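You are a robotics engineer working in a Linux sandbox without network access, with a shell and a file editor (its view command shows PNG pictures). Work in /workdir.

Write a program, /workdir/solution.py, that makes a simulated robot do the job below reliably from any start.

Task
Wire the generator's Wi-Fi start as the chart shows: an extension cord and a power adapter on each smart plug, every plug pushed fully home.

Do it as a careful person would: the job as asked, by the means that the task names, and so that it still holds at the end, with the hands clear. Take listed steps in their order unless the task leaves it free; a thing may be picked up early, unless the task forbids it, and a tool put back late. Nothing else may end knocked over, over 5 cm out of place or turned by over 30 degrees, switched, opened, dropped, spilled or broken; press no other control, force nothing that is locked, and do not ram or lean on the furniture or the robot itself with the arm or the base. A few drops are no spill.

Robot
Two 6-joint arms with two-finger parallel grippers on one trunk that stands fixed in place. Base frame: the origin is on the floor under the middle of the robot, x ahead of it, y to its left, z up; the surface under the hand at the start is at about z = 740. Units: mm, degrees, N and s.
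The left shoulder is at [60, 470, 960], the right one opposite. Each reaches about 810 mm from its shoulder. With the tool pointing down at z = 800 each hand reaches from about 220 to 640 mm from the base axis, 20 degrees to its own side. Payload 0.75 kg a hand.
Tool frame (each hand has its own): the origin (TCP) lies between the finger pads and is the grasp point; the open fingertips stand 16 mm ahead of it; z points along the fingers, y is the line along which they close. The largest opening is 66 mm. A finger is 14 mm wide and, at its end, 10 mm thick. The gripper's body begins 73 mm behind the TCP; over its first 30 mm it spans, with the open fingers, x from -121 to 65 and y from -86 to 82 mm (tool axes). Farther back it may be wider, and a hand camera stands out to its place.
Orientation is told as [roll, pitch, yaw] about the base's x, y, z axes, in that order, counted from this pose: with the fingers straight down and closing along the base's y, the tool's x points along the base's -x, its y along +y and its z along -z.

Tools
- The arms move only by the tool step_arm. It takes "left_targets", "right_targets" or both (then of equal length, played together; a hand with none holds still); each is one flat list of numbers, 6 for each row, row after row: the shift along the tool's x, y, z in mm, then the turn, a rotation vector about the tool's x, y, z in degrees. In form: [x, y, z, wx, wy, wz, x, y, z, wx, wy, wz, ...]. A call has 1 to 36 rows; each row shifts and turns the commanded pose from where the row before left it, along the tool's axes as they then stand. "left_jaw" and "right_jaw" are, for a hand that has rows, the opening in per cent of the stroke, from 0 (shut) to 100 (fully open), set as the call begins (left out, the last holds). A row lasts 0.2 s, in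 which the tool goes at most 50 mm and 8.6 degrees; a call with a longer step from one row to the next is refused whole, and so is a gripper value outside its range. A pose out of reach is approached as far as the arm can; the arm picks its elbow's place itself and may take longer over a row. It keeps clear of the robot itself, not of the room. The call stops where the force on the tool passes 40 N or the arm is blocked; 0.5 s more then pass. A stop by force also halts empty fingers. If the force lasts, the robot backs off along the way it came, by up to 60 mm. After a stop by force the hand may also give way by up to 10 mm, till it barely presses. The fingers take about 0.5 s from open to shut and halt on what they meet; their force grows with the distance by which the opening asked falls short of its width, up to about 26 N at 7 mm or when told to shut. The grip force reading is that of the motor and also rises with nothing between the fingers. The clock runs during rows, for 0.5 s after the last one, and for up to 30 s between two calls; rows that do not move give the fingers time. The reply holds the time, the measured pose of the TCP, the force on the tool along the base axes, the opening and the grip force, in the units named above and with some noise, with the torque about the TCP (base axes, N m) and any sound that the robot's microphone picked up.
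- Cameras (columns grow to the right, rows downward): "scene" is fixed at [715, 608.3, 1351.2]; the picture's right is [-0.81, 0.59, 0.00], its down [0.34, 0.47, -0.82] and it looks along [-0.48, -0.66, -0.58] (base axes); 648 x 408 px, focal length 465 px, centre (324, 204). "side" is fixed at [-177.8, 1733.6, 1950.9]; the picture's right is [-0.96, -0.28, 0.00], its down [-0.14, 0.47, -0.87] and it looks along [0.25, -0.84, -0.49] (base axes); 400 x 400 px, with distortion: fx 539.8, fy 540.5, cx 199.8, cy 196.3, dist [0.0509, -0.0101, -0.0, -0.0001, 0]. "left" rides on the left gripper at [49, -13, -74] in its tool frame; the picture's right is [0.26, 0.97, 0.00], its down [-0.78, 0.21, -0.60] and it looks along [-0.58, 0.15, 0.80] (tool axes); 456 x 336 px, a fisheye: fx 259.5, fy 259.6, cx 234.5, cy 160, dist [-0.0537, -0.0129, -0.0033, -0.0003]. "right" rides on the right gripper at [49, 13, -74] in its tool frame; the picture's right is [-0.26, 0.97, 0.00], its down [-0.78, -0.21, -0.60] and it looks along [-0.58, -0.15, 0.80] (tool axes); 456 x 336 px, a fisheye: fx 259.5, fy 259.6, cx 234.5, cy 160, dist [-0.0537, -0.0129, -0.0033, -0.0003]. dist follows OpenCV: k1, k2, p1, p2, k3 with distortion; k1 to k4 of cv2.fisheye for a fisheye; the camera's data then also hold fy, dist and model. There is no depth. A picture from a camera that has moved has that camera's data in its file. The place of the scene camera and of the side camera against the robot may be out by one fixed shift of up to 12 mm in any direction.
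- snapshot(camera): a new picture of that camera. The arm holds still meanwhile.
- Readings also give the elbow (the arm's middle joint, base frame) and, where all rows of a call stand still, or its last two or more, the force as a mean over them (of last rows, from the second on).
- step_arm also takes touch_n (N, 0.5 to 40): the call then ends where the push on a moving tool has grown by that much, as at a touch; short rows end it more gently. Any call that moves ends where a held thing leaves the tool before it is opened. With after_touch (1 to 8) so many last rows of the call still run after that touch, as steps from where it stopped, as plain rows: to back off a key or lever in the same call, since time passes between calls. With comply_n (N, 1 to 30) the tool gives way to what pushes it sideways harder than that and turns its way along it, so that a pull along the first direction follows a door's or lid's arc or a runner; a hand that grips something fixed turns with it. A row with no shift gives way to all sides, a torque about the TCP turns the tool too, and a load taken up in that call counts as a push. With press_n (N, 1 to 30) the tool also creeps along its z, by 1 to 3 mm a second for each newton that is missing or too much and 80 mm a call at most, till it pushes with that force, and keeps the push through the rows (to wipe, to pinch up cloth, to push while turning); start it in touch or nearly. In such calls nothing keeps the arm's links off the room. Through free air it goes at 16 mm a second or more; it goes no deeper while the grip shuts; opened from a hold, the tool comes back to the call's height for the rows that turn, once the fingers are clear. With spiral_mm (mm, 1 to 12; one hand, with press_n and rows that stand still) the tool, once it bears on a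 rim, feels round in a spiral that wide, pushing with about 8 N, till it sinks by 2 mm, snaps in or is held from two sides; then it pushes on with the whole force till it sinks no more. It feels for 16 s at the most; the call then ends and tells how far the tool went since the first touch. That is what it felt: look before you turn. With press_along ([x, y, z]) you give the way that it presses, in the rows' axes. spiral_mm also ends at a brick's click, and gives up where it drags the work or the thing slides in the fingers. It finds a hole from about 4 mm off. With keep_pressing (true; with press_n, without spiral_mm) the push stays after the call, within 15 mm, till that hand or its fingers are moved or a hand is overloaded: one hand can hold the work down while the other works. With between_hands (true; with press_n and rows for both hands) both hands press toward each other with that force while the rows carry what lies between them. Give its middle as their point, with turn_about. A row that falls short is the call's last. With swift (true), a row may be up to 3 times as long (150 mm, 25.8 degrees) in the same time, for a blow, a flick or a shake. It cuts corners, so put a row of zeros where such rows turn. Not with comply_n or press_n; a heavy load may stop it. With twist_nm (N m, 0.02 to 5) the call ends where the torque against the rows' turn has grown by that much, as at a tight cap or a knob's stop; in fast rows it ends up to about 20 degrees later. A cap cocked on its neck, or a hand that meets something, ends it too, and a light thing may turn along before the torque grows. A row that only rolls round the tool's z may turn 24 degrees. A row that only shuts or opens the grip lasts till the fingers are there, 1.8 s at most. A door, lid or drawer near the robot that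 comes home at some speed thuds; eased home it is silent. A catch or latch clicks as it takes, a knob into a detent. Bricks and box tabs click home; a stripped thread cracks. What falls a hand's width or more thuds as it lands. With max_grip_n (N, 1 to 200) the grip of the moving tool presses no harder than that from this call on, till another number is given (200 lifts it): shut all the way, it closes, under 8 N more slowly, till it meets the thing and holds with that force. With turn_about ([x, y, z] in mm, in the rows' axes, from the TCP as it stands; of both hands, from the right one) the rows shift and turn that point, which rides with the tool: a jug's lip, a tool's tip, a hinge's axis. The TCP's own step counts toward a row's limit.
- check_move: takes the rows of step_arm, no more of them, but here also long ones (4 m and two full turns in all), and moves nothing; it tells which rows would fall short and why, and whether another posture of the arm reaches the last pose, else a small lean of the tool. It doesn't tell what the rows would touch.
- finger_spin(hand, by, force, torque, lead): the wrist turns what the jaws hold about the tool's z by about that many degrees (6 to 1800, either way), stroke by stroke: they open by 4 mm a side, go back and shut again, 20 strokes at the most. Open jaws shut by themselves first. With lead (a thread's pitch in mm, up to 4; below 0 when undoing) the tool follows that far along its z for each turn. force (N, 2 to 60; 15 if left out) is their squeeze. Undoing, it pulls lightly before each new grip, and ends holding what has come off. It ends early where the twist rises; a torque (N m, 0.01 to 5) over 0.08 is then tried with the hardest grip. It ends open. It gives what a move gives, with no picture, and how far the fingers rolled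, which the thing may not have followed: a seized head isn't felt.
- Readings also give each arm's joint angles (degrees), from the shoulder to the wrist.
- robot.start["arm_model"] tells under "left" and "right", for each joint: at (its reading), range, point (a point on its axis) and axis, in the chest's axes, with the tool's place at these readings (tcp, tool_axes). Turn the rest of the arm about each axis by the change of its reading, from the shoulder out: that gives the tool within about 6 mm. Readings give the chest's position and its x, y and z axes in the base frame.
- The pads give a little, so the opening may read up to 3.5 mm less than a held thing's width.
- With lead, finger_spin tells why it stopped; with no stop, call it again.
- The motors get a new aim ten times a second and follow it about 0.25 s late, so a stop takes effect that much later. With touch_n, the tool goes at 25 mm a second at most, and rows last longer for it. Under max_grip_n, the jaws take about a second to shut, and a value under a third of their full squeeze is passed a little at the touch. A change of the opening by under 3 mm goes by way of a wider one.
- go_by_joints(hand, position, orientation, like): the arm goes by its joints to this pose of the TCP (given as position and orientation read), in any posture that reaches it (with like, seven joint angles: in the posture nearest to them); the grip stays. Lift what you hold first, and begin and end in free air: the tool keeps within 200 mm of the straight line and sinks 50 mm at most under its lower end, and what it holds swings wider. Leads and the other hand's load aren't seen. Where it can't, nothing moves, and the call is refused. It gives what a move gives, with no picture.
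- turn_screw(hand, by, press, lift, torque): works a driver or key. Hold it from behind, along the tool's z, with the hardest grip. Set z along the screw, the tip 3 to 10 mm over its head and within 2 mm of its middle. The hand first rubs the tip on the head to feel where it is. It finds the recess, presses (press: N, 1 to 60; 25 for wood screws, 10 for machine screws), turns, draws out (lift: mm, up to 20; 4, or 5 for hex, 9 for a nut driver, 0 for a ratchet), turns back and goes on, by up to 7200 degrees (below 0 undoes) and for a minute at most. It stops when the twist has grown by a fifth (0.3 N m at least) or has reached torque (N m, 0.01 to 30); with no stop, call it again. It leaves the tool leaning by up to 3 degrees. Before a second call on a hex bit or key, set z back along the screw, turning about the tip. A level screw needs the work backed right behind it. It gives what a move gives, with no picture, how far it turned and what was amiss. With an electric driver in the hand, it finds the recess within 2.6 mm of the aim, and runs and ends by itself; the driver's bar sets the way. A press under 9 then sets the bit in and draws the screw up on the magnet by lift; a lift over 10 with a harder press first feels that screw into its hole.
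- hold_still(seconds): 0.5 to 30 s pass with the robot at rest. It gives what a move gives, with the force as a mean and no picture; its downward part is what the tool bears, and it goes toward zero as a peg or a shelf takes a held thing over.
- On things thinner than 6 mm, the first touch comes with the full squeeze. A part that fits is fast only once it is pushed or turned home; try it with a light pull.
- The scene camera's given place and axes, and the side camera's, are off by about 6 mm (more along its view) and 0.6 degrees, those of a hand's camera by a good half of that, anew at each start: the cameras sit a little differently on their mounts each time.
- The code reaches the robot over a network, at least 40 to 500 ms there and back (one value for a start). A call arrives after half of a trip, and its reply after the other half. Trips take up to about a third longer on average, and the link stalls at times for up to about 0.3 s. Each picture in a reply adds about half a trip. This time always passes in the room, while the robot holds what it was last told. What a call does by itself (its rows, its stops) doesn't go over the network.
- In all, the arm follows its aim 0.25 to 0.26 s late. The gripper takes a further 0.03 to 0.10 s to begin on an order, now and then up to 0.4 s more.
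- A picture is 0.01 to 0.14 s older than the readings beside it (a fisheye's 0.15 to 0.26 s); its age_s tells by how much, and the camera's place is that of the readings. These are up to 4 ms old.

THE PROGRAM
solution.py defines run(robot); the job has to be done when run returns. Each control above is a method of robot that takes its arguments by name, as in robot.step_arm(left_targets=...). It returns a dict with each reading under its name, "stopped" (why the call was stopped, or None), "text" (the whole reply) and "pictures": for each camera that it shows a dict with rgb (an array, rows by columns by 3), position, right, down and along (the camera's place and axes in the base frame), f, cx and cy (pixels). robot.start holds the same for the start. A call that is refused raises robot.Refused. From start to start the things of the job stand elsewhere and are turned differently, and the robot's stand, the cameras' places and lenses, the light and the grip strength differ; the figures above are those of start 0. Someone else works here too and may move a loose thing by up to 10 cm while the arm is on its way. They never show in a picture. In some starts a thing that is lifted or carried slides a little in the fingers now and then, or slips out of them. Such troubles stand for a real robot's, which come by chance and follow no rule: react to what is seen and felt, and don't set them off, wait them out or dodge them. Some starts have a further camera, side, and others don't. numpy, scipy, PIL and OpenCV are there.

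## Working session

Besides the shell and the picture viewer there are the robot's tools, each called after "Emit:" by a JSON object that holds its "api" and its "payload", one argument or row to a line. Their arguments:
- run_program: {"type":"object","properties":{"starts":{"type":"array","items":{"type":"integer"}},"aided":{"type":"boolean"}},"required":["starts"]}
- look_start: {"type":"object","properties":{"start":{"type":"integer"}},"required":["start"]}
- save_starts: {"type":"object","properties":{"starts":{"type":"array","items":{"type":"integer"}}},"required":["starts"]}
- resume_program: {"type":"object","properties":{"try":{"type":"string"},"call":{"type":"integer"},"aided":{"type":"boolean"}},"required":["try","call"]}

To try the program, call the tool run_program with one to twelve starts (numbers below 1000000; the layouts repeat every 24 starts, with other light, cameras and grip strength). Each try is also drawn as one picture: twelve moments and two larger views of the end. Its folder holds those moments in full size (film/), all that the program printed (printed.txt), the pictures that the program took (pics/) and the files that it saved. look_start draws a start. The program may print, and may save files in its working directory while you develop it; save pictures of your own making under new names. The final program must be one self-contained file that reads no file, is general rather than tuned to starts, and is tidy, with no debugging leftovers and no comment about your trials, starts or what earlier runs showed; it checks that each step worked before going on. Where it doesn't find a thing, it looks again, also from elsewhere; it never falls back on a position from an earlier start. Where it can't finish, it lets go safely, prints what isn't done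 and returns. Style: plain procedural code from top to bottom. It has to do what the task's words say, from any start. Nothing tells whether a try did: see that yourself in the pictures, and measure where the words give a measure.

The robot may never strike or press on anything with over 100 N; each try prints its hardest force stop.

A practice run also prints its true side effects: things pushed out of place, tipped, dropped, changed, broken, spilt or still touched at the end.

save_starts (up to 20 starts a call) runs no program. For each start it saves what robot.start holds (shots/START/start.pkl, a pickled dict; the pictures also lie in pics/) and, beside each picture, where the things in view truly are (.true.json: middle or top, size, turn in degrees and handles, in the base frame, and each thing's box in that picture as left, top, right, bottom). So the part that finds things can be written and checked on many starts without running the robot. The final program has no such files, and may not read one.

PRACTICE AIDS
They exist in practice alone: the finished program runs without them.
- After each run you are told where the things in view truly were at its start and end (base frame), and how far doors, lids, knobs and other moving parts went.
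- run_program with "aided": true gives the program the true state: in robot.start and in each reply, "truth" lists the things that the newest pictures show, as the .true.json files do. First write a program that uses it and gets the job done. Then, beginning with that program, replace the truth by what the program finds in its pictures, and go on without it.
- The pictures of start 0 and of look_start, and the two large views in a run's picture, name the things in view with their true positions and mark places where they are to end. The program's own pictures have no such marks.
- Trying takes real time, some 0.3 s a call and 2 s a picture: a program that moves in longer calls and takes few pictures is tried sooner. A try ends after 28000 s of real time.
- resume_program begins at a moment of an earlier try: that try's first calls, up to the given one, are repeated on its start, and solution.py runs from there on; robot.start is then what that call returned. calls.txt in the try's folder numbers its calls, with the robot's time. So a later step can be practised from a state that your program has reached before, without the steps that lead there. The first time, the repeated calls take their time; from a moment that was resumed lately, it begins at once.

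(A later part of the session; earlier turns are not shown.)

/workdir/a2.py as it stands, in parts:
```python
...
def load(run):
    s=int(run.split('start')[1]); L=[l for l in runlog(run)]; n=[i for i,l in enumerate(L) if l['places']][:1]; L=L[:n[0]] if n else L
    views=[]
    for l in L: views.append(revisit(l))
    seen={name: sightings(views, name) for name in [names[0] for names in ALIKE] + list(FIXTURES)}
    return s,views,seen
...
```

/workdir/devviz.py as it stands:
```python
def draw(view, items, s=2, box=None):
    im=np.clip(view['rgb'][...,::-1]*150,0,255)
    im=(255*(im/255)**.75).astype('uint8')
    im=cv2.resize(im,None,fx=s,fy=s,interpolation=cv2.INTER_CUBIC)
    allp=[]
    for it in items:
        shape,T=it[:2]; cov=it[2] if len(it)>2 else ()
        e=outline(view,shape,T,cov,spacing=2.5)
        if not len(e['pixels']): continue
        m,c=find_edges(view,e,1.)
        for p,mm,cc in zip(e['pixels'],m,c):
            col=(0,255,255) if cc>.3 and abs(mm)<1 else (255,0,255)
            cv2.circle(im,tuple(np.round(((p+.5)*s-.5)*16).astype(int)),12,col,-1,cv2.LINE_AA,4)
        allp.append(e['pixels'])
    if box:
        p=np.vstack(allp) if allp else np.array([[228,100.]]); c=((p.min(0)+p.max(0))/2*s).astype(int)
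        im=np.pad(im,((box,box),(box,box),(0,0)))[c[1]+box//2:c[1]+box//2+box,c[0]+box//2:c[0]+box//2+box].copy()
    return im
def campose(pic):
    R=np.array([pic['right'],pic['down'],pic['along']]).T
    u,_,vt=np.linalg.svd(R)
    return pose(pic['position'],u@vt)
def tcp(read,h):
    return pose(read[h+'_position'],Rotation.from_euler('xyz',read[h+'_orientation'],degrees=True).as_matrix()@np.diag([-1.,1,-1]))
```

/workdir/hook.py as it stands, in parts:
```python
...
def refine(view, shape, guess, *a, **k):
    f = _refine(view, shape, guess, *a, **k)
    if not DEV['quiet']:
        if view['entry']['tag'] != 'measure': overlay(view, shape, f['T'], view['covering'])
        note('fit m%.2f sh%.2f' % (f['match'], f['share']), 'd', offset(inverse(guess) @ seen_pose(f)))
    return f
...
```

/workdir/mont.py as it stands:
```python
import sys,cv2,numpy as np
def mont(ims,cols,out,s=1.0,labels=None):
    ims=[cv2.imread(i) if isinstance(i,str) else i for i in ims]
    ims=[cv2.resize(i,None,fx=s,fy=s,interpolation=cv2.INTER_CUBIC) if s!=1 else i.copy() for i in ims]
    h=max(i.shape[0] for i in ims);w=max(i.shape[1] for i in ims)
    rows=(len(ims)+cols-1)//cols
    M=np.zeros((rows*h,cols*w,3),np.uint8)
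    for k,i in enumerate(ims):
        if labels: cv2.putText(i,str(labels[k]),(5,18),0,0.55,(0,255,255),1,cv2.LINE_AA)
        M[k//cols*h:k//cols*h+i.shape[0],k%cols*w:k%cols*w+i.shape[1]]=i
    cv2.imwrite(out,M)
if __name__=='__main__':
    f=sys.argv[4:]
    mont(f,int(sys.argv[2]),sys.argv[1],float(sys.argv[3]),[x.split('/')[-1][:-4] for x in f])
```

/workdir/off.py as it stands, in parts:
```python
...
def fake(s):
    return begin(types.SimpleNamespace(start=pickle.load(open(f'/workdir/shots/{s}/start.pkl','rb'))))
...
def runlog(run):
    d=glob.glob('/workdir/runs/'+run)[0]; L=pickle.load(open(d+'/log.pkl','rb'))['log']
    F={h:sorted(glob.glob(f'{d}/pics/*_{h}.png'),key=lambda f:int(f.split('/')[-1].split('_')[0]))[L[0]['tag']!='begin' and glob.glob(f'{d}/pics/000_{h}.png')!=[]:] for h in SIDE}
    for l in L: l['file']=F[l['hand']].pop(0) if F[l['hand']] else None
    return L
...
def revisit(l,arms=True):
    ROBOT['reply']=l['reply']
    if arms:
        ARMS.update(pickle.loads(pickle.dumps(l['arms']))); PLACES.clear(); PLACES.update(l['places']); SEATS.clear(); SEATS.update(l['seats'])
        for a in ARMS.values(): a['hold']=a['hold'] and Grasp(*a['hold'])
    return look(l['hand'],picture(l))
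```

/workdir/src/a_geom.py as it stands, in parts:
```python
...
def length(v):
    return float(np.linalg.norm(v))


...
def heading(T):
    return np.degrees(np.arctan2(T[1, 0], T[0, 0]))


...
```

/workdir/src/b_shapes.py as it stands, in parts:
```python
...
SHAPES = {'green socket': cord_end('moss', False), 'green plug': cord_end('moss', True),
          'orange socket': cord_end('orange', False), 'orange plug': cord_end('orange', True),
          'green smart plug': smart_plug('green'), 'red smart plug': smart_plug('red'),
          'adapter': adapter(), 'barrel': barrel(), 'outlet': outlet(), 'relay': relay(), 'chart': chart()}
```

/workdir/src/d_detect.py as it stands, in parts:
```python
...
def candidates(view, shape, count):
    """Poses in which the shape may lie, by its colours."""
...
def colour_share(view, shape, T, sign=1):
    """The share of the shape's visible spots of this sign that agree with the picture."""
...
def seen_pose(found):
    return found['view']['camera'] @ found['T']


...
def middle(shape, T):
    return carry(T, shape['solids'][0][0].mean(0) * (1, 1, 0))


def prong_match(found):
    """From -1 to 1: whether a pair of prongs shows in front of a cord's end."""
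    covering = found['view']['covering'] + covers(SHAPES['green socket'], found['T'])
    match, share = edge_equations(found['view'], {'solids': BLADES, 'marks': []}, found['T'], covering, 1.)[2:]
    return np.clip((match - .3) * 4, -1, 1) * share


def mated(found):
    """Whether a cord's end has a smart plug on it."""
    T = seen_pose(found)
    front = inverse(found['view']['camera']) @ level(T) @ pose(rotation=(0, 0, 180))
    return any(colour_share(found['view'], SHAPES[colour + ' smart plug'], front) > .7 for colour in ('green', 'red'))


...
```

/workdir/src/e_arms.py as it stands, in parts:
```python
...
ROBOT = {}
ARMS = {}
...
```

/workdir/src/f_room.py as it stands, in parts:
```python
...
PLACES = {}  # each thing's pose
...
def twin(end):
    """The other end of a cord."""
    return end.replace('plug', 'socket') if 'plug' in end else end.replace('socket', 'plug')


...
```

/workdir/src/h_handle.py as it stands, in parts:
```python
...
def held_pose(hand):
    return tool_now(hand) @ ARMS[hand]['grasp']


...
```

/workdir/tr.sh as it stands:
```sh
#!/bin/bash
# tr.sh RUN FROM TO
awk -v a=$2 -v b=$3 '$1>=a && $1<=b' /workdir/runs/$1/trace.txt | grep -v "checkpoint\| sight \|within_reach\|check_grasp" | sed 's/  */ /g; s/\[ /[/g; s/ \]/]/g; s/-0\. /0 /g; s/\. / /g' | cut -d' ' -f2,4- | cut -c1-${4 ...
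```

```bash
cd /workdir && cat src/b_shapes.py; cat src/e_arms.py
```

```text
# ---------------------------------------------------------------- the things, in mm
# A shape is a set of convex solids and flat marks, with spots that show (1) or lack (-1) a material when it lies flat.
# A connector's x axis points the way it is pushed in (a socket's: the way it faces) from the middle of its
# mating face. A box's z axis points out of its sockets.

def corners(wide, high, radius):
    """Outline of a rectangle with rounded corners, from its half sizes."""
    arc = np.radians(np.linspace(0, 90, 5))
    return np.array([(sx * (wide - radius) + radius * np.cos(a), sy * (high - radius) + radius * np.sin(a))
                     for k, (sx, sy) in enumerate([(1, 1), (-1, 1), (-1, -1), (1, -1)]) for a in arc + k * np.pi / 2])


def loft(*sections):
    """A solid through cross sections (x, half width, half height, corner radius)."""
    return np.array([(x, y, z) for x, *size in sections for y, z in corners(*size)])


def block(low, high, radius):
    """A box with rounded edges."""
    middle, half = np.add(low, high) / 2, np.subtract(high, low) / 2
    return middle + loft(*[(way * (half[0] - radius + radius * np.sin(a)), half[1] - cut, half[2] - cut, radius - cut)
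                           for way in (-1, 1) for a in np.radians([0, 30, 60, 85])
                           for cut in [radius * (1 - np.cos(a))]])


def rod(*sections):
    return loft(*[(x, radius, radius, radius - .01) for x, radius in sections])


def patch(x0, x1, y0, y1, z):
    return np.array([(x0, y0, z), (x1, y0, z), (x1, y1, z), (x0, y1, z)], float)


def plate(y, *size):
    return np.c_[corners(*size) + (0, y), np.zeros(20)]


def spots(material, sign, xs, ys, z):
    return [((x, y, z), material, sign) for x in xs for y in ys]


def slots(x, way):
    return [(np.array([(x, y - 1.3, -3.9), (x, y + 1.3, -3.9), (x, y + 1.3, 3.9), (x, y - 1.3, 3.9)])[::way], 'hole')
            for y in (-6.35, 6.35)]


BLADES = [(patch(0, 15.2, y - .8, y + .8, 3.15), 'white') for y in (-6.35, 6.35)]
SOCKET_GAP = 31.1


def cord_end(mix, prongs):
    body = loft((0, 12.2, 9.65, 4.3), (-1.1, 13.3, 10.75, 5.4), (-19.7, 13.25, 10.15, 4.8), (-31.1, 9.7, 8.1, 5.45))
    tail = loft((-31.1, 9.85, 8.7, 5.45), (-51.4, 6, 6, 5.99))
    return {'solids': [(body, mix), (tail, mix), (rod((-50, 4), (-60, 5)), None)] + (BLADES if prongs else []),
            'marks': [] if prongs else slots(0, 1), 'rest': 10.5,
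            'spots': spots(mix, 1, (-4, -11, -18, -25), (-7, 0, 7), 3) + spots(mix, 1, (-32, -39, -46), (0,), 3)
            + spots(mix, -1, (-4, -18), (-20, 20), 3) + spots(mix, -1, (-44, -56), (-14, 14), 3)
            + spots(mix, -1, (8,), (-9, 0, 9), 3)}


def smart_plug(mix):
    body = np.vstack([block((-37.1, -25.8, -15.5), (0, 19.8, 15.85), 2.85),
                      block((-37.1, -23.8, -13.9), (0, 35.95, 9.8), 2.85)])
    return {'solids': [(body, 'white')] + BLADES,
            'marks': [(patch(-34, -3.25, -19.45, 10.2, 15.95), mix)] + slots(-37.1, -1), 'rest': 15.5,
            'spots': spots(mix, 1, (-30, -25, -12, -7), (-15, -5, 6), 15)
            + spots('white', 1, (-30, -18, -7), (15, 22, 29), 15) + spots('bench', 1, (-52, 14), (-18, 22), 0)
            + spots('bench', 1, (-18,), (-38, 48), 0)}


def adapter():
    return {'solids': [(block((-35.9, -27.7, -15), (0, 27.7, 15), 2.4), 'black'),
                       (rod((-35.9, 3.5), (-47, 2.5)), None)] + BLADES, 'marks': [], 'rest': 15.,
            'spots': spots('black', 1, (-32, -18, -4), (-24, -10, 10, 24), 3) + spots('black', 1, (-42, -47), (0,), 3)
            + spots('black', -1, (-47, 11), (-20, 20), 3) + spots('black', -1, (-28, -8), (-39, 39), 3)
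            + spots('black', -1, (8, 13), (0,), 3)}


def barrel():
    body = loft((0, 5.5, 5.5, 2), (-.85, 6.3, 6.3, 2.8), (-25, 6.3, 6.3, 2.8), (-25.85, 5.5, 5.5, 2))
    return {'solids': [(body, 'black'), (rod((-25.85, 3.7), (-37, 2)), 'black'),
                       (rod((0, 1.4), (7.3, 1.4), (8.5, .4)), 'white'), (rod((-36, 1.6), (-43, 2)), None)],
            'marks': [], 'rest': 6.4,
            'spots': spots('black', 1, (-3, -9, -16, -22), (-3, 3), 2) + spots('black', 1, (-29, -34), (0,), 2)
            + spots('black', -1, (-4, -14, -24), (-12, 12), 2) + spots('black', -1, (-36,), (-9, 9), 2)
            + spots('black', -1, (6, 11), (0,), 2)}


def labels(x):
    """START lies toward a box's -y, STOP toward its +y."""
    return [(patch(x, x + 16.85, y - 21.95, y + 21.95, .1), mix)
            for y, mix in ((-SOCKET_GAP, 'green'), (SOCKET_GAP, 'red'))]


def label_spots(x):
    return (spots('green', 1, (x + 2.5, x + 14.5), (-49, -37, -25, -13), 0)
            + spots('red', 1, (x + 2.5, x + 14.5), (13, 25, 37, 49), 0) + spots('bench', -1, (-15, 20), (-54, 0, 54), 0))


def outlet():
    marks = labels(-40.45)
    for y in (-SOCKET_GAP, SOCKET_GAP):
        marks += [(patch(-3.9, 3.9, y + side - 1.35, y + side + 1.35, 0), 'hole') for side in (-6.35, 6.35)]
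        marks += [(plate(y, 16.05, 18.55, 11.65), 'bright')]
    return {'solids': [(block((-44.75, -61.85, -38.2), (28.8, 61.85, .1), 1.1), 'white')], 'marks': marks,
            'rest': 38.2, 'spots': label_spots(-40.45)}


def relay():
    holes = [(plate(y, 3.07, 3.07, 3.06), 'hole') for y in (-SOCKET_GAP, SOCKET_GAP)]
    return {'solids': [(block((-47.5, -62.25, -37.45), (26.95, 62.25, 0), 4.85), 'white')],
            'marks': labels(-39.45) + holes, 'rest': 37.45, 'spots': label_spots(-39.45)}


def chart():
    """The easel, from the middle of its lower front edge."""
    across = range(-195, 196, 30)
    return {'solids': [(np.array([(x, y, z) for x, z in ((0, 0), (153, 265), (193, 0)) for y in (-210., 210)]), None)],
            'marks': [], 'rest': 0.,
            'spots': spots('card', 1, (4,), across, 7) + spots('card', -1, (-7,), across, 0)
            + [spot for z in (7, 40, 80) for spot in spots('card', 1, (.58 * z,), (-203, -190, 190, 203), z)
               + spots('card', -1, (.58 * z,), (-230, -217, 217, 230), z)]}


def fingers(opening):
    """The two fingers in the tool's axes. Only their tips are matched; the rest just hides things."""
    tip = [(-1.87, .1, 17.02), (8.17, .1, 17.02), (7.62, 2.09, 18.13)]
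    waist = [(16, 18.3, -22), (-6.5, 11.35, -22), (-15.7, 3.85, -22), (11.85, 4.9, -22)]
    base = [(-26.3, 6.75, -52), (14, 7.75, -45), (19.7, 26, -40), (-10, 20, -52)]
    root = [(x, y, z) for x, z in ((24, -40), (31, -52), (25, -75), (-20, -75), (-22, -52)) for y in (7, 32)]
    return {'solids': [(np.add(points, (0, opening / 2, 0)) * (1, side, 1), mix) for side in (1, -1)
                       for points, mix in ((tip + waist, 'black'), (waist + base, None), (root, None))], 'marks': []}


SHAPES = {'green socket': cord_end('moss', False), 'green plug': cord_end('moss', True),
          'orange socket': cord_end('orange', False), 'orange plug': cord_end('orange', True),
          'green smart plug': smart_plug('green'), 'red smart plug': smart_plug('red'),
          'adapter': adapter(), 'barrel': barrel(), 'outlet': outlet(), 'relay': relay(), 'chart': chart()}


# ---------------------------------------------------------------- the arms
# Joint angles and tool poses are the true ones: the readings plus the bias that the cameras reveal.

SIDE = {'left': 1., 'right': -1.}
OTHER = {'left': 'right', 'right': 'left'}
LINKS = [(2, (0, 0, 0)), (1, (60, 0, 300)), (1, (0, 0, 0)), (0, (300, 0, 0)), (1, (0, 0, 0)), (0, (200, 0, 0))]
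WRIST_TO_TOOL = np.array([[0., 0, 1], [0, 1, 0], [-1, 0, 0]])
LOWEST = np.array([-170, -100, -85, -170, 8, -170.])
HIGHEST = np.array([170, 68, 85, 170, 120, 170.])
STIFFNESS = np.array([150, 300, 300, 60, 130, 12.5])  # N m a radian
FRICTION = np.array([.16, 1., .35, .1, .17, .1])  # degrees by which a joint trails its aim
SAG = np.array([.05, -.7, .2, 0, -.1, 0])
USUAL_LEAD = np.array([SAG - FRICTION, SAG + FRICTION])  # of the aim over the joint, turning either way
LEAD_SPREAD = np.array([.5, .8, .8, 1.5, .8, 1.2])
STROKE = 66.2
ROBOT = {}
ARMS = {}
HEARD = set()


class Trouble(Exception):
    """A step went wrong and has to be tried again."""


def attempt_to(action, *arguments):
    try:
        action(*arguments)
    except Trouble as trouble:
        print(f'Trouble: {trouble}.')
        return False
    return True


def frames(hand, joints):
    """The frame of each joint and, last, of the tool."""
    result = [pose((60, 470 * SIDE[hand], 960))]
    for (axis, link), angle in zip(LINKS, joints):
        R = turn(np.eye(3)[axis] * angle)
        result.append(result[-1] @ pose(R @ link, R))
    return result[:-1] + [result[-1] @ pose(rotation=WRIST_TO_TOOL)]


def forward(hand, joints):
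    return frames(hand, joints)[-1]


def solve(hand, T):
    """Joint angles for a tool pose. One out of reach gets a stretched elbow, beyond its range."""
    wrist = T[:3, 3] - 200 * T[:3, 2] - (60, 470 * SIDE[hand], 960)
    upper, bend, span = np.hypot(60, 300), np.arctan2(60, 300), length(wrist)
    shoulder = np.arccos(min((upper ** 2 + span ** 2 - 300 ** 2) / (2 * upper * span), 1))
    elbow = np.arccos(max((upper ** 2 + 300 ** 2 - span ** 2) / (2 * upper * 300), -1))
    rise = np.arctan2(wrist[2], length(wrist[:2]))
    q = np.degrees([np.arctan2(wrist[1], wrist[0]), np.pi / 2 - rise - shoulder - bend, np.pi / 2 - elbow + bend])
    R = (turn((0, 0, q[0])) @ turn((0, q[1] + q[2], 0))).T @ T[:3, :3] @ WRIST_TO_TOOL.T
    return np.r_[q, np.degrees([np.arctan2(R[1, 0], -R[2, 0]), np.arccos(np.clip(R[0, 0], -1, 1)),
                                np.arctan2(R[0, 1], R[0, 2])])]


def solve_near(hand, T, joints):
    """The same for a pose close to a posture. Rather than swing right round, the wrist stays at its limit."""
    q = solve(hand, T)
    q[[3, 5]] = np.clip(joints + wrap(q - joints), -174, 174)[[3, 5]]
    return q


def slack(joints):
    """Degrees left to the nearest limit. A nearly stretched elbow counts as one."""
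    return min((joints - LOWEST).min(), (HIGHEST - joints).min(), (joints[2] + 72) / 2.5)


def twist(hand, T):
    """How far the wrist is wound up at a tool pose, in degrees."""
    return solve(hand, T)[[3, 5]].sum() * SIDE[hand]


def jacobian(hand, joints, point):
    """Shift (mm a radian) and turn of a point that rides with the tool, for each joint, in base axes."""
    chain = frames(hand, joints)
    axes = np.array([T[:3, axis] for T, (axis, _) in zip(chain, LINKS)])
    return np.c_[np.cross(axes, point - np.array([T[:3, 3] for T in chain[:-1]])), axes].T


def leaning(position, direction, tilt):
    """A tool pose with the fingers leaning toward a direction. A positive tilt puts the camera on top."""
    return pose(position, turn((0, 0, direction + 180)) @ turn((0, tilt, 0)) @ np.diag([-1., 1, -1]))


def raised(T, height):
    return pose((0, 0, height)) @ T


def read_joints(hand):
    reply = ROBOT['reply']
    R = Rotation.from_euler('xyz', reply[hand + '_orientation'], degrees=True).as_matrix()
    return solve(hand, pose(reply[hand + '_position'], R @ np.diag([-1., 1, -1])))


def joints_now(hand):
    return read_joints(hand) + ARMS[hand]['bias']


def tool_now(hand):
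    return forward(hand, joints_now(hand))


def opening_now(hand):
    return ROBOT['reply'][hand + '_opening']


def force_now(hand):
    return np.array(ROBOT['reply'][hand + '_force'])


def aim_for(hand, joints, way=0):
    """The aim that leaves the joints at these angles when each comes from the given way (-1 to 1)."""
    low, high = ARMS[hand]['lead']
    return joints - ARMS[hand]['bias'] + (low + high) / 2 + (high - low) / 2 * way


def divide(hand, waypoints, pace):
    """Joint angles along the waypoints in steps of at most pace mm, and a turn to match."""
    path = []
    for a, b in zip(waypoints, waypoints[1:]):
        poses = [forward(hand, a + (b - a) * t) for t in np.linspace(0, 1, 9)]
        steps = np.array([offset(inverse(p) @ q) for p, q in zip(poses, poses[1:])]) * 8
        count = int(max(np.linalg.norm(steps[:, :3], axis=1).max() / pace, abs(b - a).max() / 12,
                        np.linalg.norm(steps[:, 3:], axis=1).max() / min(7, pace / 2))) + 1
        path += [a + (b - a) * (k + 1) / count for k in range(count)]
    return path


def listen(reply):
    """A plug snaps as it goes home, and pops as it is pulled out."""
    HEARD.update(sound for sound in ('snap', 'pop') if sound in str(reply.get('heard')))
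    return reply


def drive(aims, pace=35, rest=2, **options):
    """Takes one or both arms through lists of aims."""
    paths = {hand: divide(hand, [ARMS[hand]['aim']] + list(aims[hand]), pace) for hand in aims}
    count = max(map(len, paths.values())) + rest
    for first in range(0, count, 36):
        parts = {hand: (path + path[-1:] * count)[first:min(first + 36, count)] for hand, path in paths.items()}
        for hand, part in parts.items():
            poses = [forward(hand, q) for q in [ARMS[hand]['aim']] + part]
            options[hand + '_targets'] = [float(v) for a, b in zip(poses, poses[1:]) for v in offset(inverse(a) @ b)]
        try:
            reply = ROBOT['reply'] = listen(ROBOT['robot'].step_arm(**options))
        except ROBOT['robot'].Refused as refusal:
            raise Trouble(f'a move was refused ({refusal})')
        failure = reply['stopped'] or 'out of reach' in reply['text'] and 'the arm fell short'
        for hand, part in parts.items():
            ARMS[hand]['aim'] = read_joints(hand) if failure else part[-1]
        if failure:
            raise Trouble(failure)


def jaw(hand, opening):
    return {hand + '_jaw': float(np.clip(100 * opening / STROKE, 0, 100))}


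def grip(hand, opening):
    drive({hand: [ARMS[hand]['aim']]}, rest=4, **jaw(hand, opening))


def learn_lead(hand, way, gain):
    """Notes how far the joints that have just turned the given way trail their aims.
    What friction cannot explain is put down to the aim itself, which is known only by adding up the steps."""
    arm = ARMS[hand]
    miss = np.clip(arm['aim'] - aim_for(hand, joints_now(hand), way), -1, 1)
    lead = arm['lead'] + gain * miss * np.where([way < 0, way > 0], 1, .5)
    arm['lead'] = np.clip(lead, USUAL_LEAD - LEAD_SPREAD, USUAL_LEAD + LEAD_SPREAD)
    arm['aim'] = arm['aim'] - np.where(way < 0, *(lead - arm['lead']))


def follow(hand, waypoints, pace=35, **options):
    """Goes through lists of joint angles in free air."""
    changes = np.diff([joints_now(hand)] + list(waypoints), axis=0)
    drive({hand: [aim_for(hand, q, np.clip(change / .05, -1, 1)) for q, change in zip(waypoints, changes)]},
          pace, **options)


def line(hand, start, end):
    """Joint angles along a straight line between two tool poses."""
    change = offset(inverse(start) @ end)
    count = int(length(change[:3]) / 20 + length(change[3:]) / 10) + 1
    path = [solve(hand, start)]
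    for k in range(count):
        path.append(solve_near(hand, start @ step(change * (k + 1) / count), path[-1]))
    return path[1:]


def go_straight(hand, T, pace=15, **options):
    follow(hand, line(hand, tool_now(hand), T), pace, **options)


def run_up(hand, T, direction, attempt):
    """Comes to a pose with every joint turning the way it will go on along a direction, so friction is repeatable."""
    q = solve_near(hand, T, joints_now(hand))
    rate = solve_near(hand, pose(direction) @ T, q) - q
    way = np.where(rate < 0, -1., 1.)
    back = way * np.maximum(8 * abs(rate), (.3, 1.2, .6, .8, .5, .8))
    approach = [aim_for(hand, q - back * share, way) for share in (1, .75, .5, .33, .2, .08, 0)]
    drive({hand: [aim_for(hand, q - back, -way)] * 2 + approach}, pace=12)
    learn_lead(hand, way, max(.9 / (1 + .6 * attempt), .3))


def onward(hand, T):
    """The aims that continue a run-up to a pose."""
    return [ARMS[hand]['aim'] + q - joints_now(hand) for q in line(hand, tool_now(hand), T)]


def give(hand, point, force):
    """How far the joints' aims must lead to push with a force (N) at a point."""
    return np.degrees(jacobian(hand, joints_now(hand), point)[:3].T @ force / 1000 / STIFFNESS)


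def relax(hands):
    """Lets the arms stay where they are without pushing."""
    drive({hand: [aim_for(hand, joints_now(hand))] for hand in hands}, pace=4)
```

```bash
cd /workdir && ./tr.sh 042_start154 380 470 170 | grep -v ' fit ' | head -90; python3 show.py 042_start154 '[443,445,449,451]' 2
```

```text
380 l p[460.5 56.3 799.2] F[-1.5 6.8 -1.7] o25.6 r p[468.4 8.1 794.3] F[1.9 -7 2.1] o61.3
381 l p[459.8 54.1 799.6] F[-4.1 11.5 -0.9] o25.6 r p[466.9 10.6 794.8] F[-1.4 -15.7 0.6] o61.3
382 l p[460.6 54 799.8] F[-2 13 -2.] o25.6 r p[467.4 11.3 794.6] F[4.4 -14.2 0.2] o61.3
383 l p[460.6 54.1 799.7] F[-5 17.9 -0.9] o25.6 r p[467.1 12.2 794.6] F[0 -21.4 0.5] o61.3
384 TEXT ['heard: snap']
384 l p[460.1 53.2 800.] F[-5.8 16.4 -1.1] o25.6 r p[465.8 14.7 794.6] F[6.5 -16.6 0.4] o61.2
385 let_go left
387 glance left orange plug [574 141.6 751.2]
389 park left
390 lay_down right
390 put_down right [466 36 756.]/103
392 let_go right
394 plug_into_box orange plug outlet STOP
394 park right
395 uncover left orange plug
395 pick left orange plug
395 find left orange plug
395 glance left orange plug [606.9 111.4 750.5] 0 200
398 take left orange plug G((-14, 0) f0 s0 t35) True
402 run_up miss [0.2 1 1.4 0.1 0.3 -0.1]
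404 before shutting: miss (base) [-0.9 -0.4 -0.3] F [-4.8 2.5 3.4]
406 opening 25.7
407 pads [-15.5 0 1.4] lean 35
408 insert left outlet [0 31 0.]/180
409 pads [-15.4 0.1 1.9] lean 35
411 pair [0.61, 0.77] dX [0.4 -2.1 1.7 0.3 0 -0.3] slip [0 0 0 0 -0.1 0.1]
411 tips [-6.2 0.3 2.] ang [-0.2 -0.6 1.2]
411 enter left outlet [0 31 0.]/180 [599 248 780.]/-0
412 run_up miss [2.9 -1.6 -0.7 0.3 0.6 -0.7]
413 pair [0.59, 0.77] dX [-0.3 0.1 -0.1 0 -0.1 0.1] slip [0 0 0 0 0 0.]
413 tips [-1.5 2.2 3.3] ang [-0.1 -0.6 0.8]
414 run_up miss [0.7 -0.4 0 0.3 0.4 0.4]
415 pair [0.62, 0.76] dX [-0.1 -0.2 0 0 0 -0.1] slip [0 0 0 0 0 0.]
415 tips [-1.2 0.2 1.7] ang [0.4 -0.3 -0.2]
417 pair [0.63, 0.76] dX [0.2 0.2 0.1 0 -0.2 0.] slip [0 0 0 0 -0.2 0.]
417 tips [0.5 -0.1 -0.5] ang [0.1 0.1 -0.1]
417 slide left [599 279 780.]/92 .
419 pair [0.62, 0.76] dX [-0.1 0 0 0.1 0 0.2] slip [0 0 0 0 0 0.1]
419 tips [3.8 0.2 -0.4] ang [0.4 0 0.3]
419 push left outlet [0 31 0.]/180 [598 248 780.]/-0 30
420 l p[590.4 278.9 811.3] F[3 -1.8 3.1] o25.6
421 l p[590.4 278.6 808.9] F[6.9 -2.3 7.1] o25.6
422 l p[590.8 278.8 806.2] F[4.9 -0.5 10.2] o25.6
423 l p[590.8 278.8 805.] F[1.1 0.8 14.5] o25.6
424 l p[590.7 278.8 804.7] F[6.8 -1.3 15.6] o25.6
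425 l p[590.6 278.8 804.4] F[7.5 -1.9 15.9] o25.6
426 l p[590.7 279 804.1] F[8.3 -2.1 19.4] o25.6
427 l p[590.3 279 803.6] F[9.5 -2.8 21.1] o25.6
429 pair [0.41, 0.65] dX [0.4 -0.2 -0.3 0.1 0 -0.1] slip [-0.2 0 0 0 0 0.1]
429 tips [11.7 0.2 0.2] ang [0.2 -0.2 0.2]
429 push left outlet [0 31 0.]/180 [599 248 780.]/-0 42
430 l p[590.5 278.9 803.1] F[-8.3 1.3 10.9] o25.6
431 l p[590.5 278.8 802.9] F[0.2 -0.2 11.2] o25.6
432 l p[590.6 278.9 802.8] F[-5.1 1.4 16.] o25.6
433 l p[590.4 279 802.3] F[3.1 0.1 14.6] o25.6
434 l p[590.3 278.8 801.8] F[2.8 0.2 15.] o25.6
435 l p[590.4 279.1 801.3] F[5.7 -1.5 16.8] o25.6
436 TEXT ['heard: snap']
436 l p[590.3 279.1 800.8] F[9 -2.7 16.9] o25.6
437 let_go left
439 plug_into_box green plug outlet START
439 park right
439 uncover left green plug
439 find left red smart plug
439 glance left red smart plug [468.4 17.1 755.5] 0 200
441 find left green plug
441 glance left green plug [356.9 115.9 750.5] 0 200
443 glance left green plug [356.9 115.9 750.5] -50 270
445 glance left green plug [296.9 185.9 750.5] 0 250
447 glance left green plug [296.9 45.9 750.5] 0 250
449 glance left green plug [426.9 115.9 750.5] -90 250
451 glance left green plug [320 0 740.] 0 280
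453 glance left green plug [320 170 740.] 0 280
455 glance left green plug [320 340 740.] 0 280
457 glance left green plug [450 0 740.] 0 280
459 glance left green plug [450 170 740.] 0 280
461 glance left green plug [450 340 740.] 0 280
463 glance left green plug [580 0 740.] 0 280
463 glance left green plug [580 170 740.] 0 280
465 glance left green plug [580 340 740.] 0 280
467 park left
468 glance right green plug [320 0 740.] 0 280
470 park right
```

View /workdir/v/a.png

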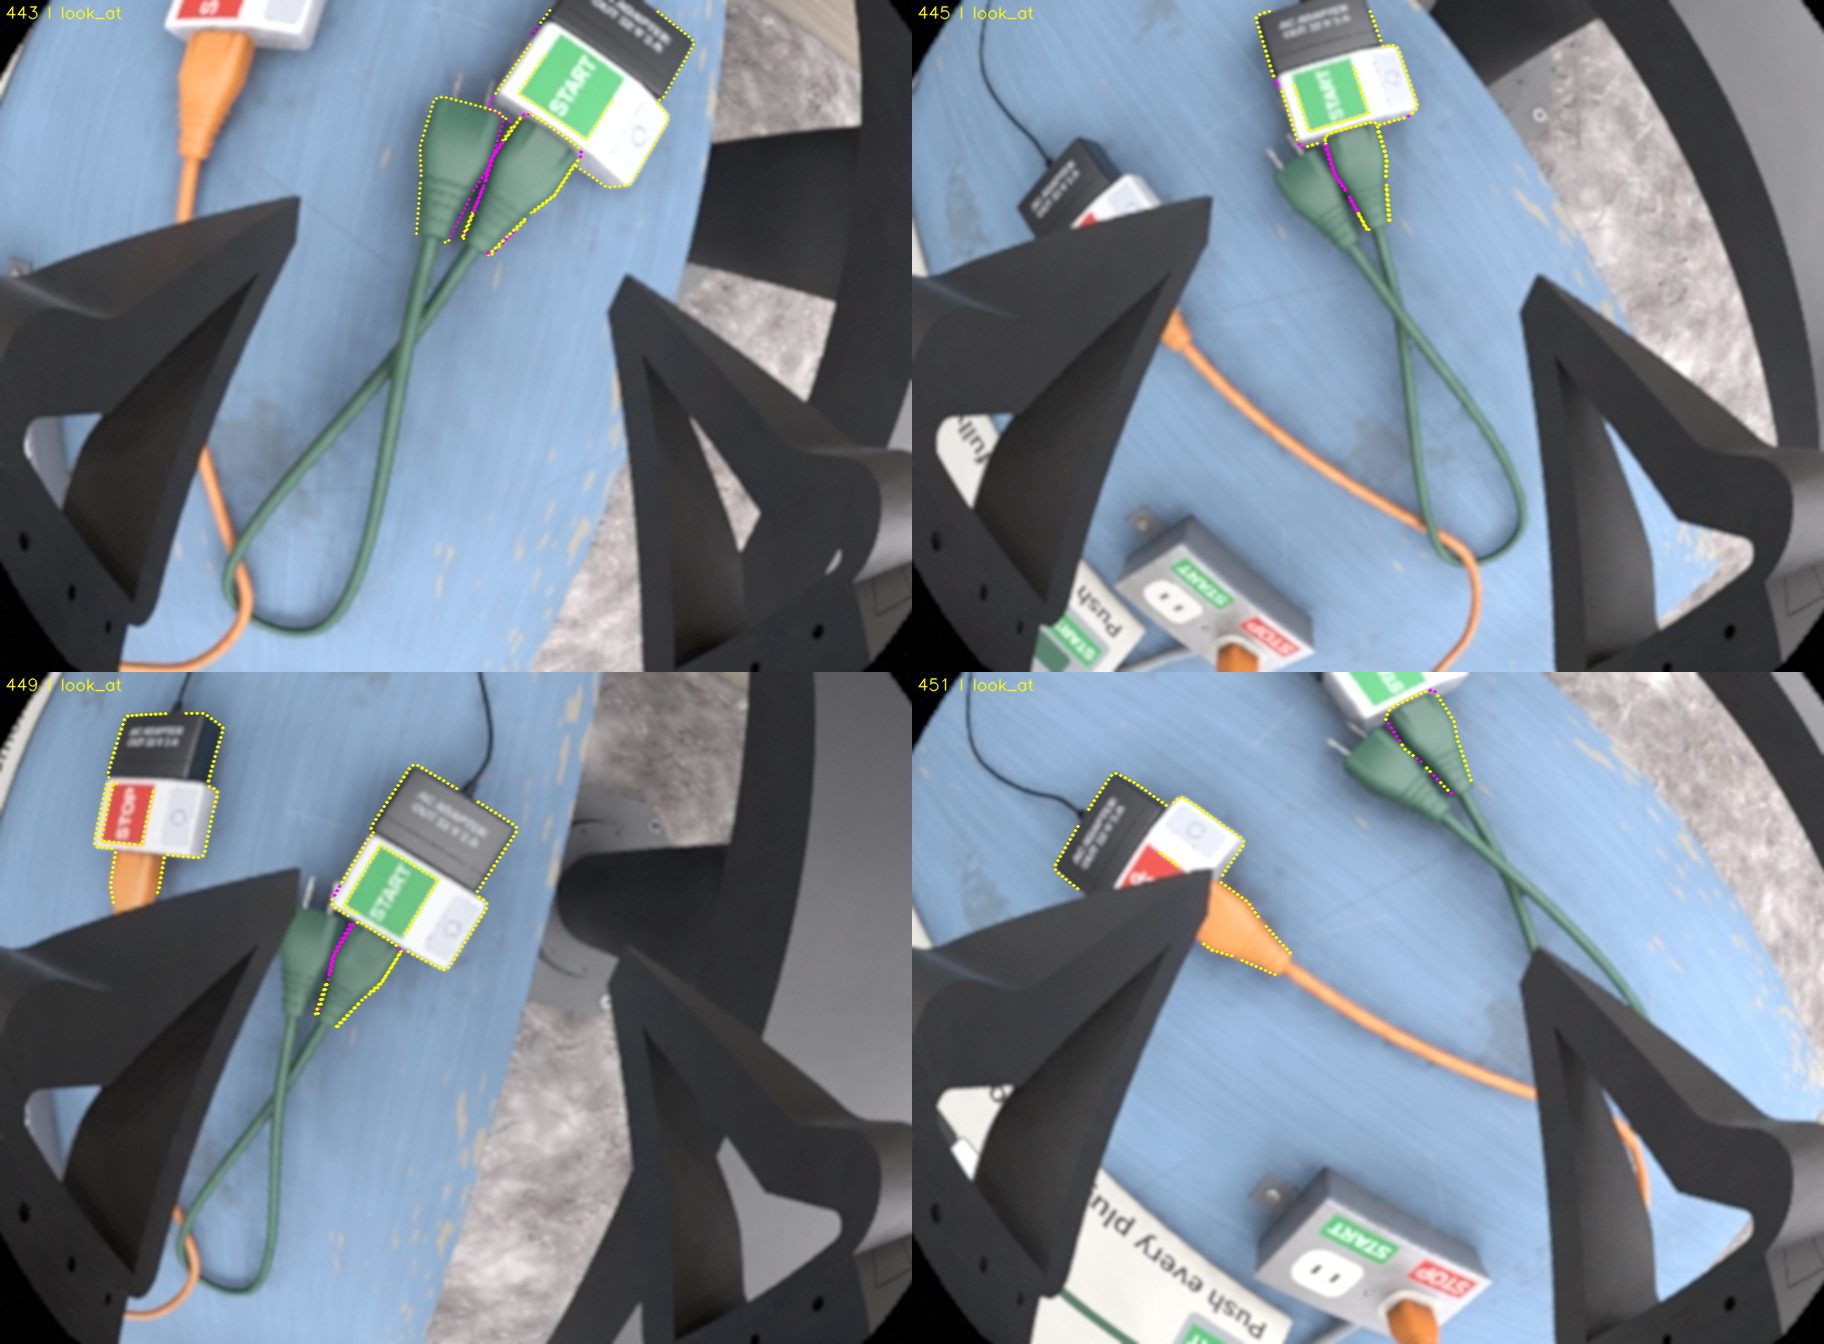

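```bash
cd /workdir && cat > s65.py <<'E'
exec(open('off.py').read())
fake(0)
run=sys.argv[1]; name=sys.argv[3]
for l in runlog(run):
    if l['call'] in eval(sys.argv[2]):
        v=revisit(l); shape=SHAPES[name.replace('plug','socket')]
        print('call',l['call'], 'socket', PLACES[twin(name)][:3,3], 'plug', PLACES[name][:3,3])
        turns = [(roll, 0, yaw) for yaw in (-8, 0, 8) for roll in (0, 90)]
        for guess in [PLACES[name],PLACES[twin(name)],*candidates(v,shape,5)]:
            f=refine(v,shape,guess,8,(12,12,12,10,6,12),turns)
            T=seen_pose(f)
            print('  guess',guess[:2,3],round(heading(guess)),'->',T[:3,3],round(heading(T)),'m%.2f sh%.2f col%.2f neg%.2f'%(f['match'],f['share'],colour_share(v,shape,f['T']),colour_share(v,shape,f['T'],-1)),'mated',mated(f),'prong %.2f'%prong_match(f), 'd %.0f'%length(middle(shape,T)-middle(shape,PLACES[twin(name)])))
E
python3 s65.py 042_start154 '[443,445,449,451,453]' 'green plug'; python3 s65.py 041_start131 '[460]' 'green plug'
```

```text
call 443 socket [318.85  80.53 755.44] plug [363.95 105.05 750.24]
  guess [363.95 105.05] -57 -> [365.98 102.84 749.36] -71 m0.13 sh1.00 col0.40 neg0.55 mated False prong -0.79 d 49
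  guess [318.85  80.53] -86 -> [318.67  81.09 755.31] -91 m0.03 sh1.00 col0.00 neg1.00 mated False prong -0.58 d 2
  guess [375.  78.] 0 -> [380.41  75.2  751.28] 7 m0.32 sh1.00 col0.93 neg0.45 mated False prong -0.77 d 54
  guess [333.  72.] -110 -> [334.9   67.61 755.76] -111 m0.61 sh1.00 col1.00 neg0.45 mated True prong -0.30 d 26
  guess [327.  87.] 160 -> [328.29  82.57 756.7 ] 164 m0.42 sh1.00 col1.00 neg0.64 mated False prong -0.20 d 27
  guess [363.  60.] -100 -> [367.74  65.78 755.05] -93 m0.55 sh1.00 col1.00 neg0.64 mated False prong 0.37 d 52
  guess [378.  66.] -50 -> [376.97  64.9  754.01] -62 m0.14 sh1.00 col0.87 neg0.73 mated False prong -0.56 d 56
call 445 socket [335.92  68.46 755.6 ] plug [363.95 105.05 750.24]
  guess [363.95 105.05] -57 -> [367.41 100.42 751.45] -68 m0.13 sh1.00 col0.47 neg0.55 mated False prong -0.80 d 39
  guess [335.92  68.46] -109 -> [335.25  69.37 755.64] -111 m0.66 sh1.00 col1.00 neg0.64 mated True prong -0.48 d 1
  guess [375.  81.] 0 -> [380.97  75.89 751.15] 4 m0.42 sh1.00 col1.00 neg0.36 mated False prong -0.00 d 29
  guess [360. 117.] 100 -> [365.47 115.51 751.81] 103 m0.40 sh1.00 col1.00 neg0.45 mated False prong -0.00 d 36
  guess [327.  90.] 150 -> [327.02  84.64 750.03] 161 m0.49 sh1.00 col1.00 neg0.73 mated False prong -0.70 d 6
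  guess [327.  84.] -160 -> [320.81  79.55 751.59] -149 m0.15 sh1.00 col0.73 neg0.64 mated False prong -0.70 d 11
  guess [333.  72.] -110 -> [334.91  69.13 753.87] -111 m0.65 sh1.00 col1.00 neg0.55 mated True prong -0.51 d 2
call 449 socket [335.78  68.97 755.47] plug [363.95 105.05 750.24]
  guess [363.95 105.05] -57 -> [367.88 103.72 749.58] -70 m0.18 sh1.00 col0.40 neg0.55 mated False prong -0.55 d 42
  guess [335.78  68.97] -109 -> [337.76  72.34 749.44] -111 m0.63 sh1.00 col1.00 neg0.45 mated True prong -0.64 d 7
  guess [345.  75.] -100 -> [337.73  72.64 746.85] -111 m0.63 sh1.00 col1.00 neg0.45 mated True prong -0.64 d 10
  guess [378.  84.] 0 -> [374.85  74.03 748.52] -8 m0.35 sh0.93 col0.87 neg0.25 mated False prong -0.00 d 23
  guess [333.  96.] 140 -> [330.13  89.25 749.52] 151 m0.45 sh1.00 col1.00 neg0.33 mated False prong -0.80 d 7
  guess [333.  84.] -160 -> [332.86  81.94 749.57] -153 m0.12 sh1.00 col1.00 neg0.80 mated False prong -0.67 d 10
  guess [348.  99.] 60 -> [349.14  97.16 753.96] 64 m0.43 sh1.00 col0.93 neg0.45 mated False prong -0.58 d 6
call 451 socket [337.    68.14 754.88] plug [363.95 105.05 750.24]
  guess [363.95 105.05] -57 -> [365.4   99.12 749.26] -69 m0.15 sh1.00 col0.60 neg0.55 mated False prong -0.66 d 37
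  guess [337.    68.14] -109 -> [333.28  68.41 752.09] -110 m0.71 sh1.00 col1.00 neg0.55 mated True prong -0.40 d 4
  guess [375.  81.] 0 -> [379.87  75.33 749.71] 3 m0.39 sh1.00 col1.00 neg0.36 mated False prong -0.00 d 27
  guess [582. 258.] 90 -> [578.36 258.46 743.31] 103 m0.47 sh1.00 col0.60 neg0.82 mated False prong -0.00 d 292
  guess [327.  90.] 160 -> [325.68  83.44 749.62] 162 m0.46 sh1.00 col1.00 neg0.55 mated False prong -0.56 d 6
  guess [330.  72.] -110 -> [332.34  68.43 749.53] -111 m0.71 sh1.00 col1.00 neg0.55 mated True prong -0.33 d 6
  guess [363.  63.] -100 -> [368.29  65.38 752.57] -91 m0.42 sh1.00 col1.00 neg0.64 mated False prong 0.43 d 27
call 453 socket [337.    68.14 754.88] plug [363.95 105.05 750.24]
  guess [363.95 105.05] -57 -> [368.52 101.42 752.15] -70 m0.19 sh1.00 col0.40 neg0.55 mated False prong -0.40 d 40
  guess [337.    68.14] -109 -> [339.43  74.44 756.53] -114 m0.46 sh1.00 col1.00 neg0.45 mated True prong -0.24 d 7
  guess [369.  63.] -100 -> [370.12  67.26 752.06] -92 m0.49 sh1.00 col1.00 neg0.64 mated False prong 0.60 d 29
  guess [378.  81.] 0 -> [383.22  79.07 750.85] -3 m0.49 sh1.00 col1.00 neg0.64 mated False prong -0.70 d 29
  guess [339. 105.] 100 -> [346.63  98.31 748.11] 86 m0.34 sh1.00 col1.00 neg0.55 mated False prong -0.56 d 9
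  guess [330.  93.] 150 -> [330.25  91.78 749.63] 156 m0.46 sh1.00 col1.00 neg0.36 mated False prong -0.72 d 9
  guess [378.  75.] -50 -> [376.54  68.97 748.3 ] -48 m0.21 sh1.00 col1.00 neg0.55 mated False prong -0.50 d 27
call 460 socket [324.65  65.16 755.67] plug [363.71  28.91 750.44]
  guess [363.71  28.91] -122 -> [365.37  30.01 752.9 ] -124 m0.35 sh1.00 col0.80 neg1.00 mated False prong -0.31 d 56
  guess [324.65  65.16] -113 -> [327.76  60.52 757.12] -117 m0.55 sh0.83 col0.93 neg1.00 mated True prong -0.22 d 7
  guess [348.  78.] 10 -> [346.02  80.3  753.2 ] 11 m0.18 sh1.00 col0.93 neg0.64 mated False prong -0.00 d 5
  guess [339.  84.] 60 -> [344.28  86.35 757.6 ] 56 m0.34 sh1.00 col0.93 neg0.64 mated False prong -0.00 d 8
  guess [312.  63.] -150 -> [315.34  64.78 748.49] -141 m0.32 sh0.94 col0.87 neg1.00 mated False prong -0.00 d 9
  guess [381.  48.] 30 -> [381.82  52.37 749.82] 30 m0.27 sh1.00 col0.67 neg0.73 mated False prong -0.00 d 52
  guess [360.  51.] 120 -> [361.7   49.57 749.69] 133 m0.18 sh1.00 col0.80 neg1.00 mated False prong -0.60 d 55
```

```bash
cd /workdir && cat > s66.py <<'E'
exec(open('off.py').read())
import os
for d in sorted(glob.glob('/workdir/runs/0[34]*_start*')):
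    if not os.path.exists(d+'/log.pkl'): continue
    try: L=pickle.load(open(d+'/log.pkl','rb'))['log']
    except Exception as e: continue
    s=int(d.split('start')[1].split('_')[0])
    for c in ('green','orange'):
        n=c+' socket'; first=None
        for l in L:
            if 'arms' not in l or 'places' not in l: continue
            a=l['arms']['left']
            if a['holds']==n and l['tag']=='check_grasp' and n not in l['seats']:
                ROBOT['reply']=l['reply']; ARMS.update(l['arms']); T=held_pose('left')
                if first is None: first=(T,l['places'][c+' plug'],l['call'])
                last=(T,l['call'])
        if first:
            T,P,c0=first; U,c1=last
            up=lambda T:abs(T[2,2])
            y=np.cross((0,0,1.),T[:3,0]); y/=length(y); side=np.sign((P[:3,3]-T[:3,3])@y)
            v=T[:3,:3].T@(y*side); rise=np.degrees(np.arcsin((U[:3,:3]@v)[2]))
            if abs(rise)>20 or up(T)<.7: print(os.path.basename(d),'layout',s%24,n,'up %.2f'%up(T),'side',side,'twin side rises %.0f'%rise,c0,c1, open(d+'/printed.txt').read().strip().split('\n')[-1][:60])
E
python3 s66.py
```

```text
031_start34 layout 10 green socket up 0.01 side 1.0 twin side rises -45 171 177 Not plugged in: green plug.
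037_start58 layout 10 green socket up 0.01 side 1.0 twin side rises -46 236 241 Everything is plugged in.
038_start106 layout 10 green socket up 0.00 side 1.0 twin side rises 44 320 325 Not plugged in: START adapter, green socket.
041_start130 layout 10 green socket up 0.01 side 1.0 twin side rises -46 171 176 Not plugged in: green plug.
042_start154 layout 10 green socket up 1.00 side 1.0 twin side rises -48 188 193 RuntimeError: development cutoff
```

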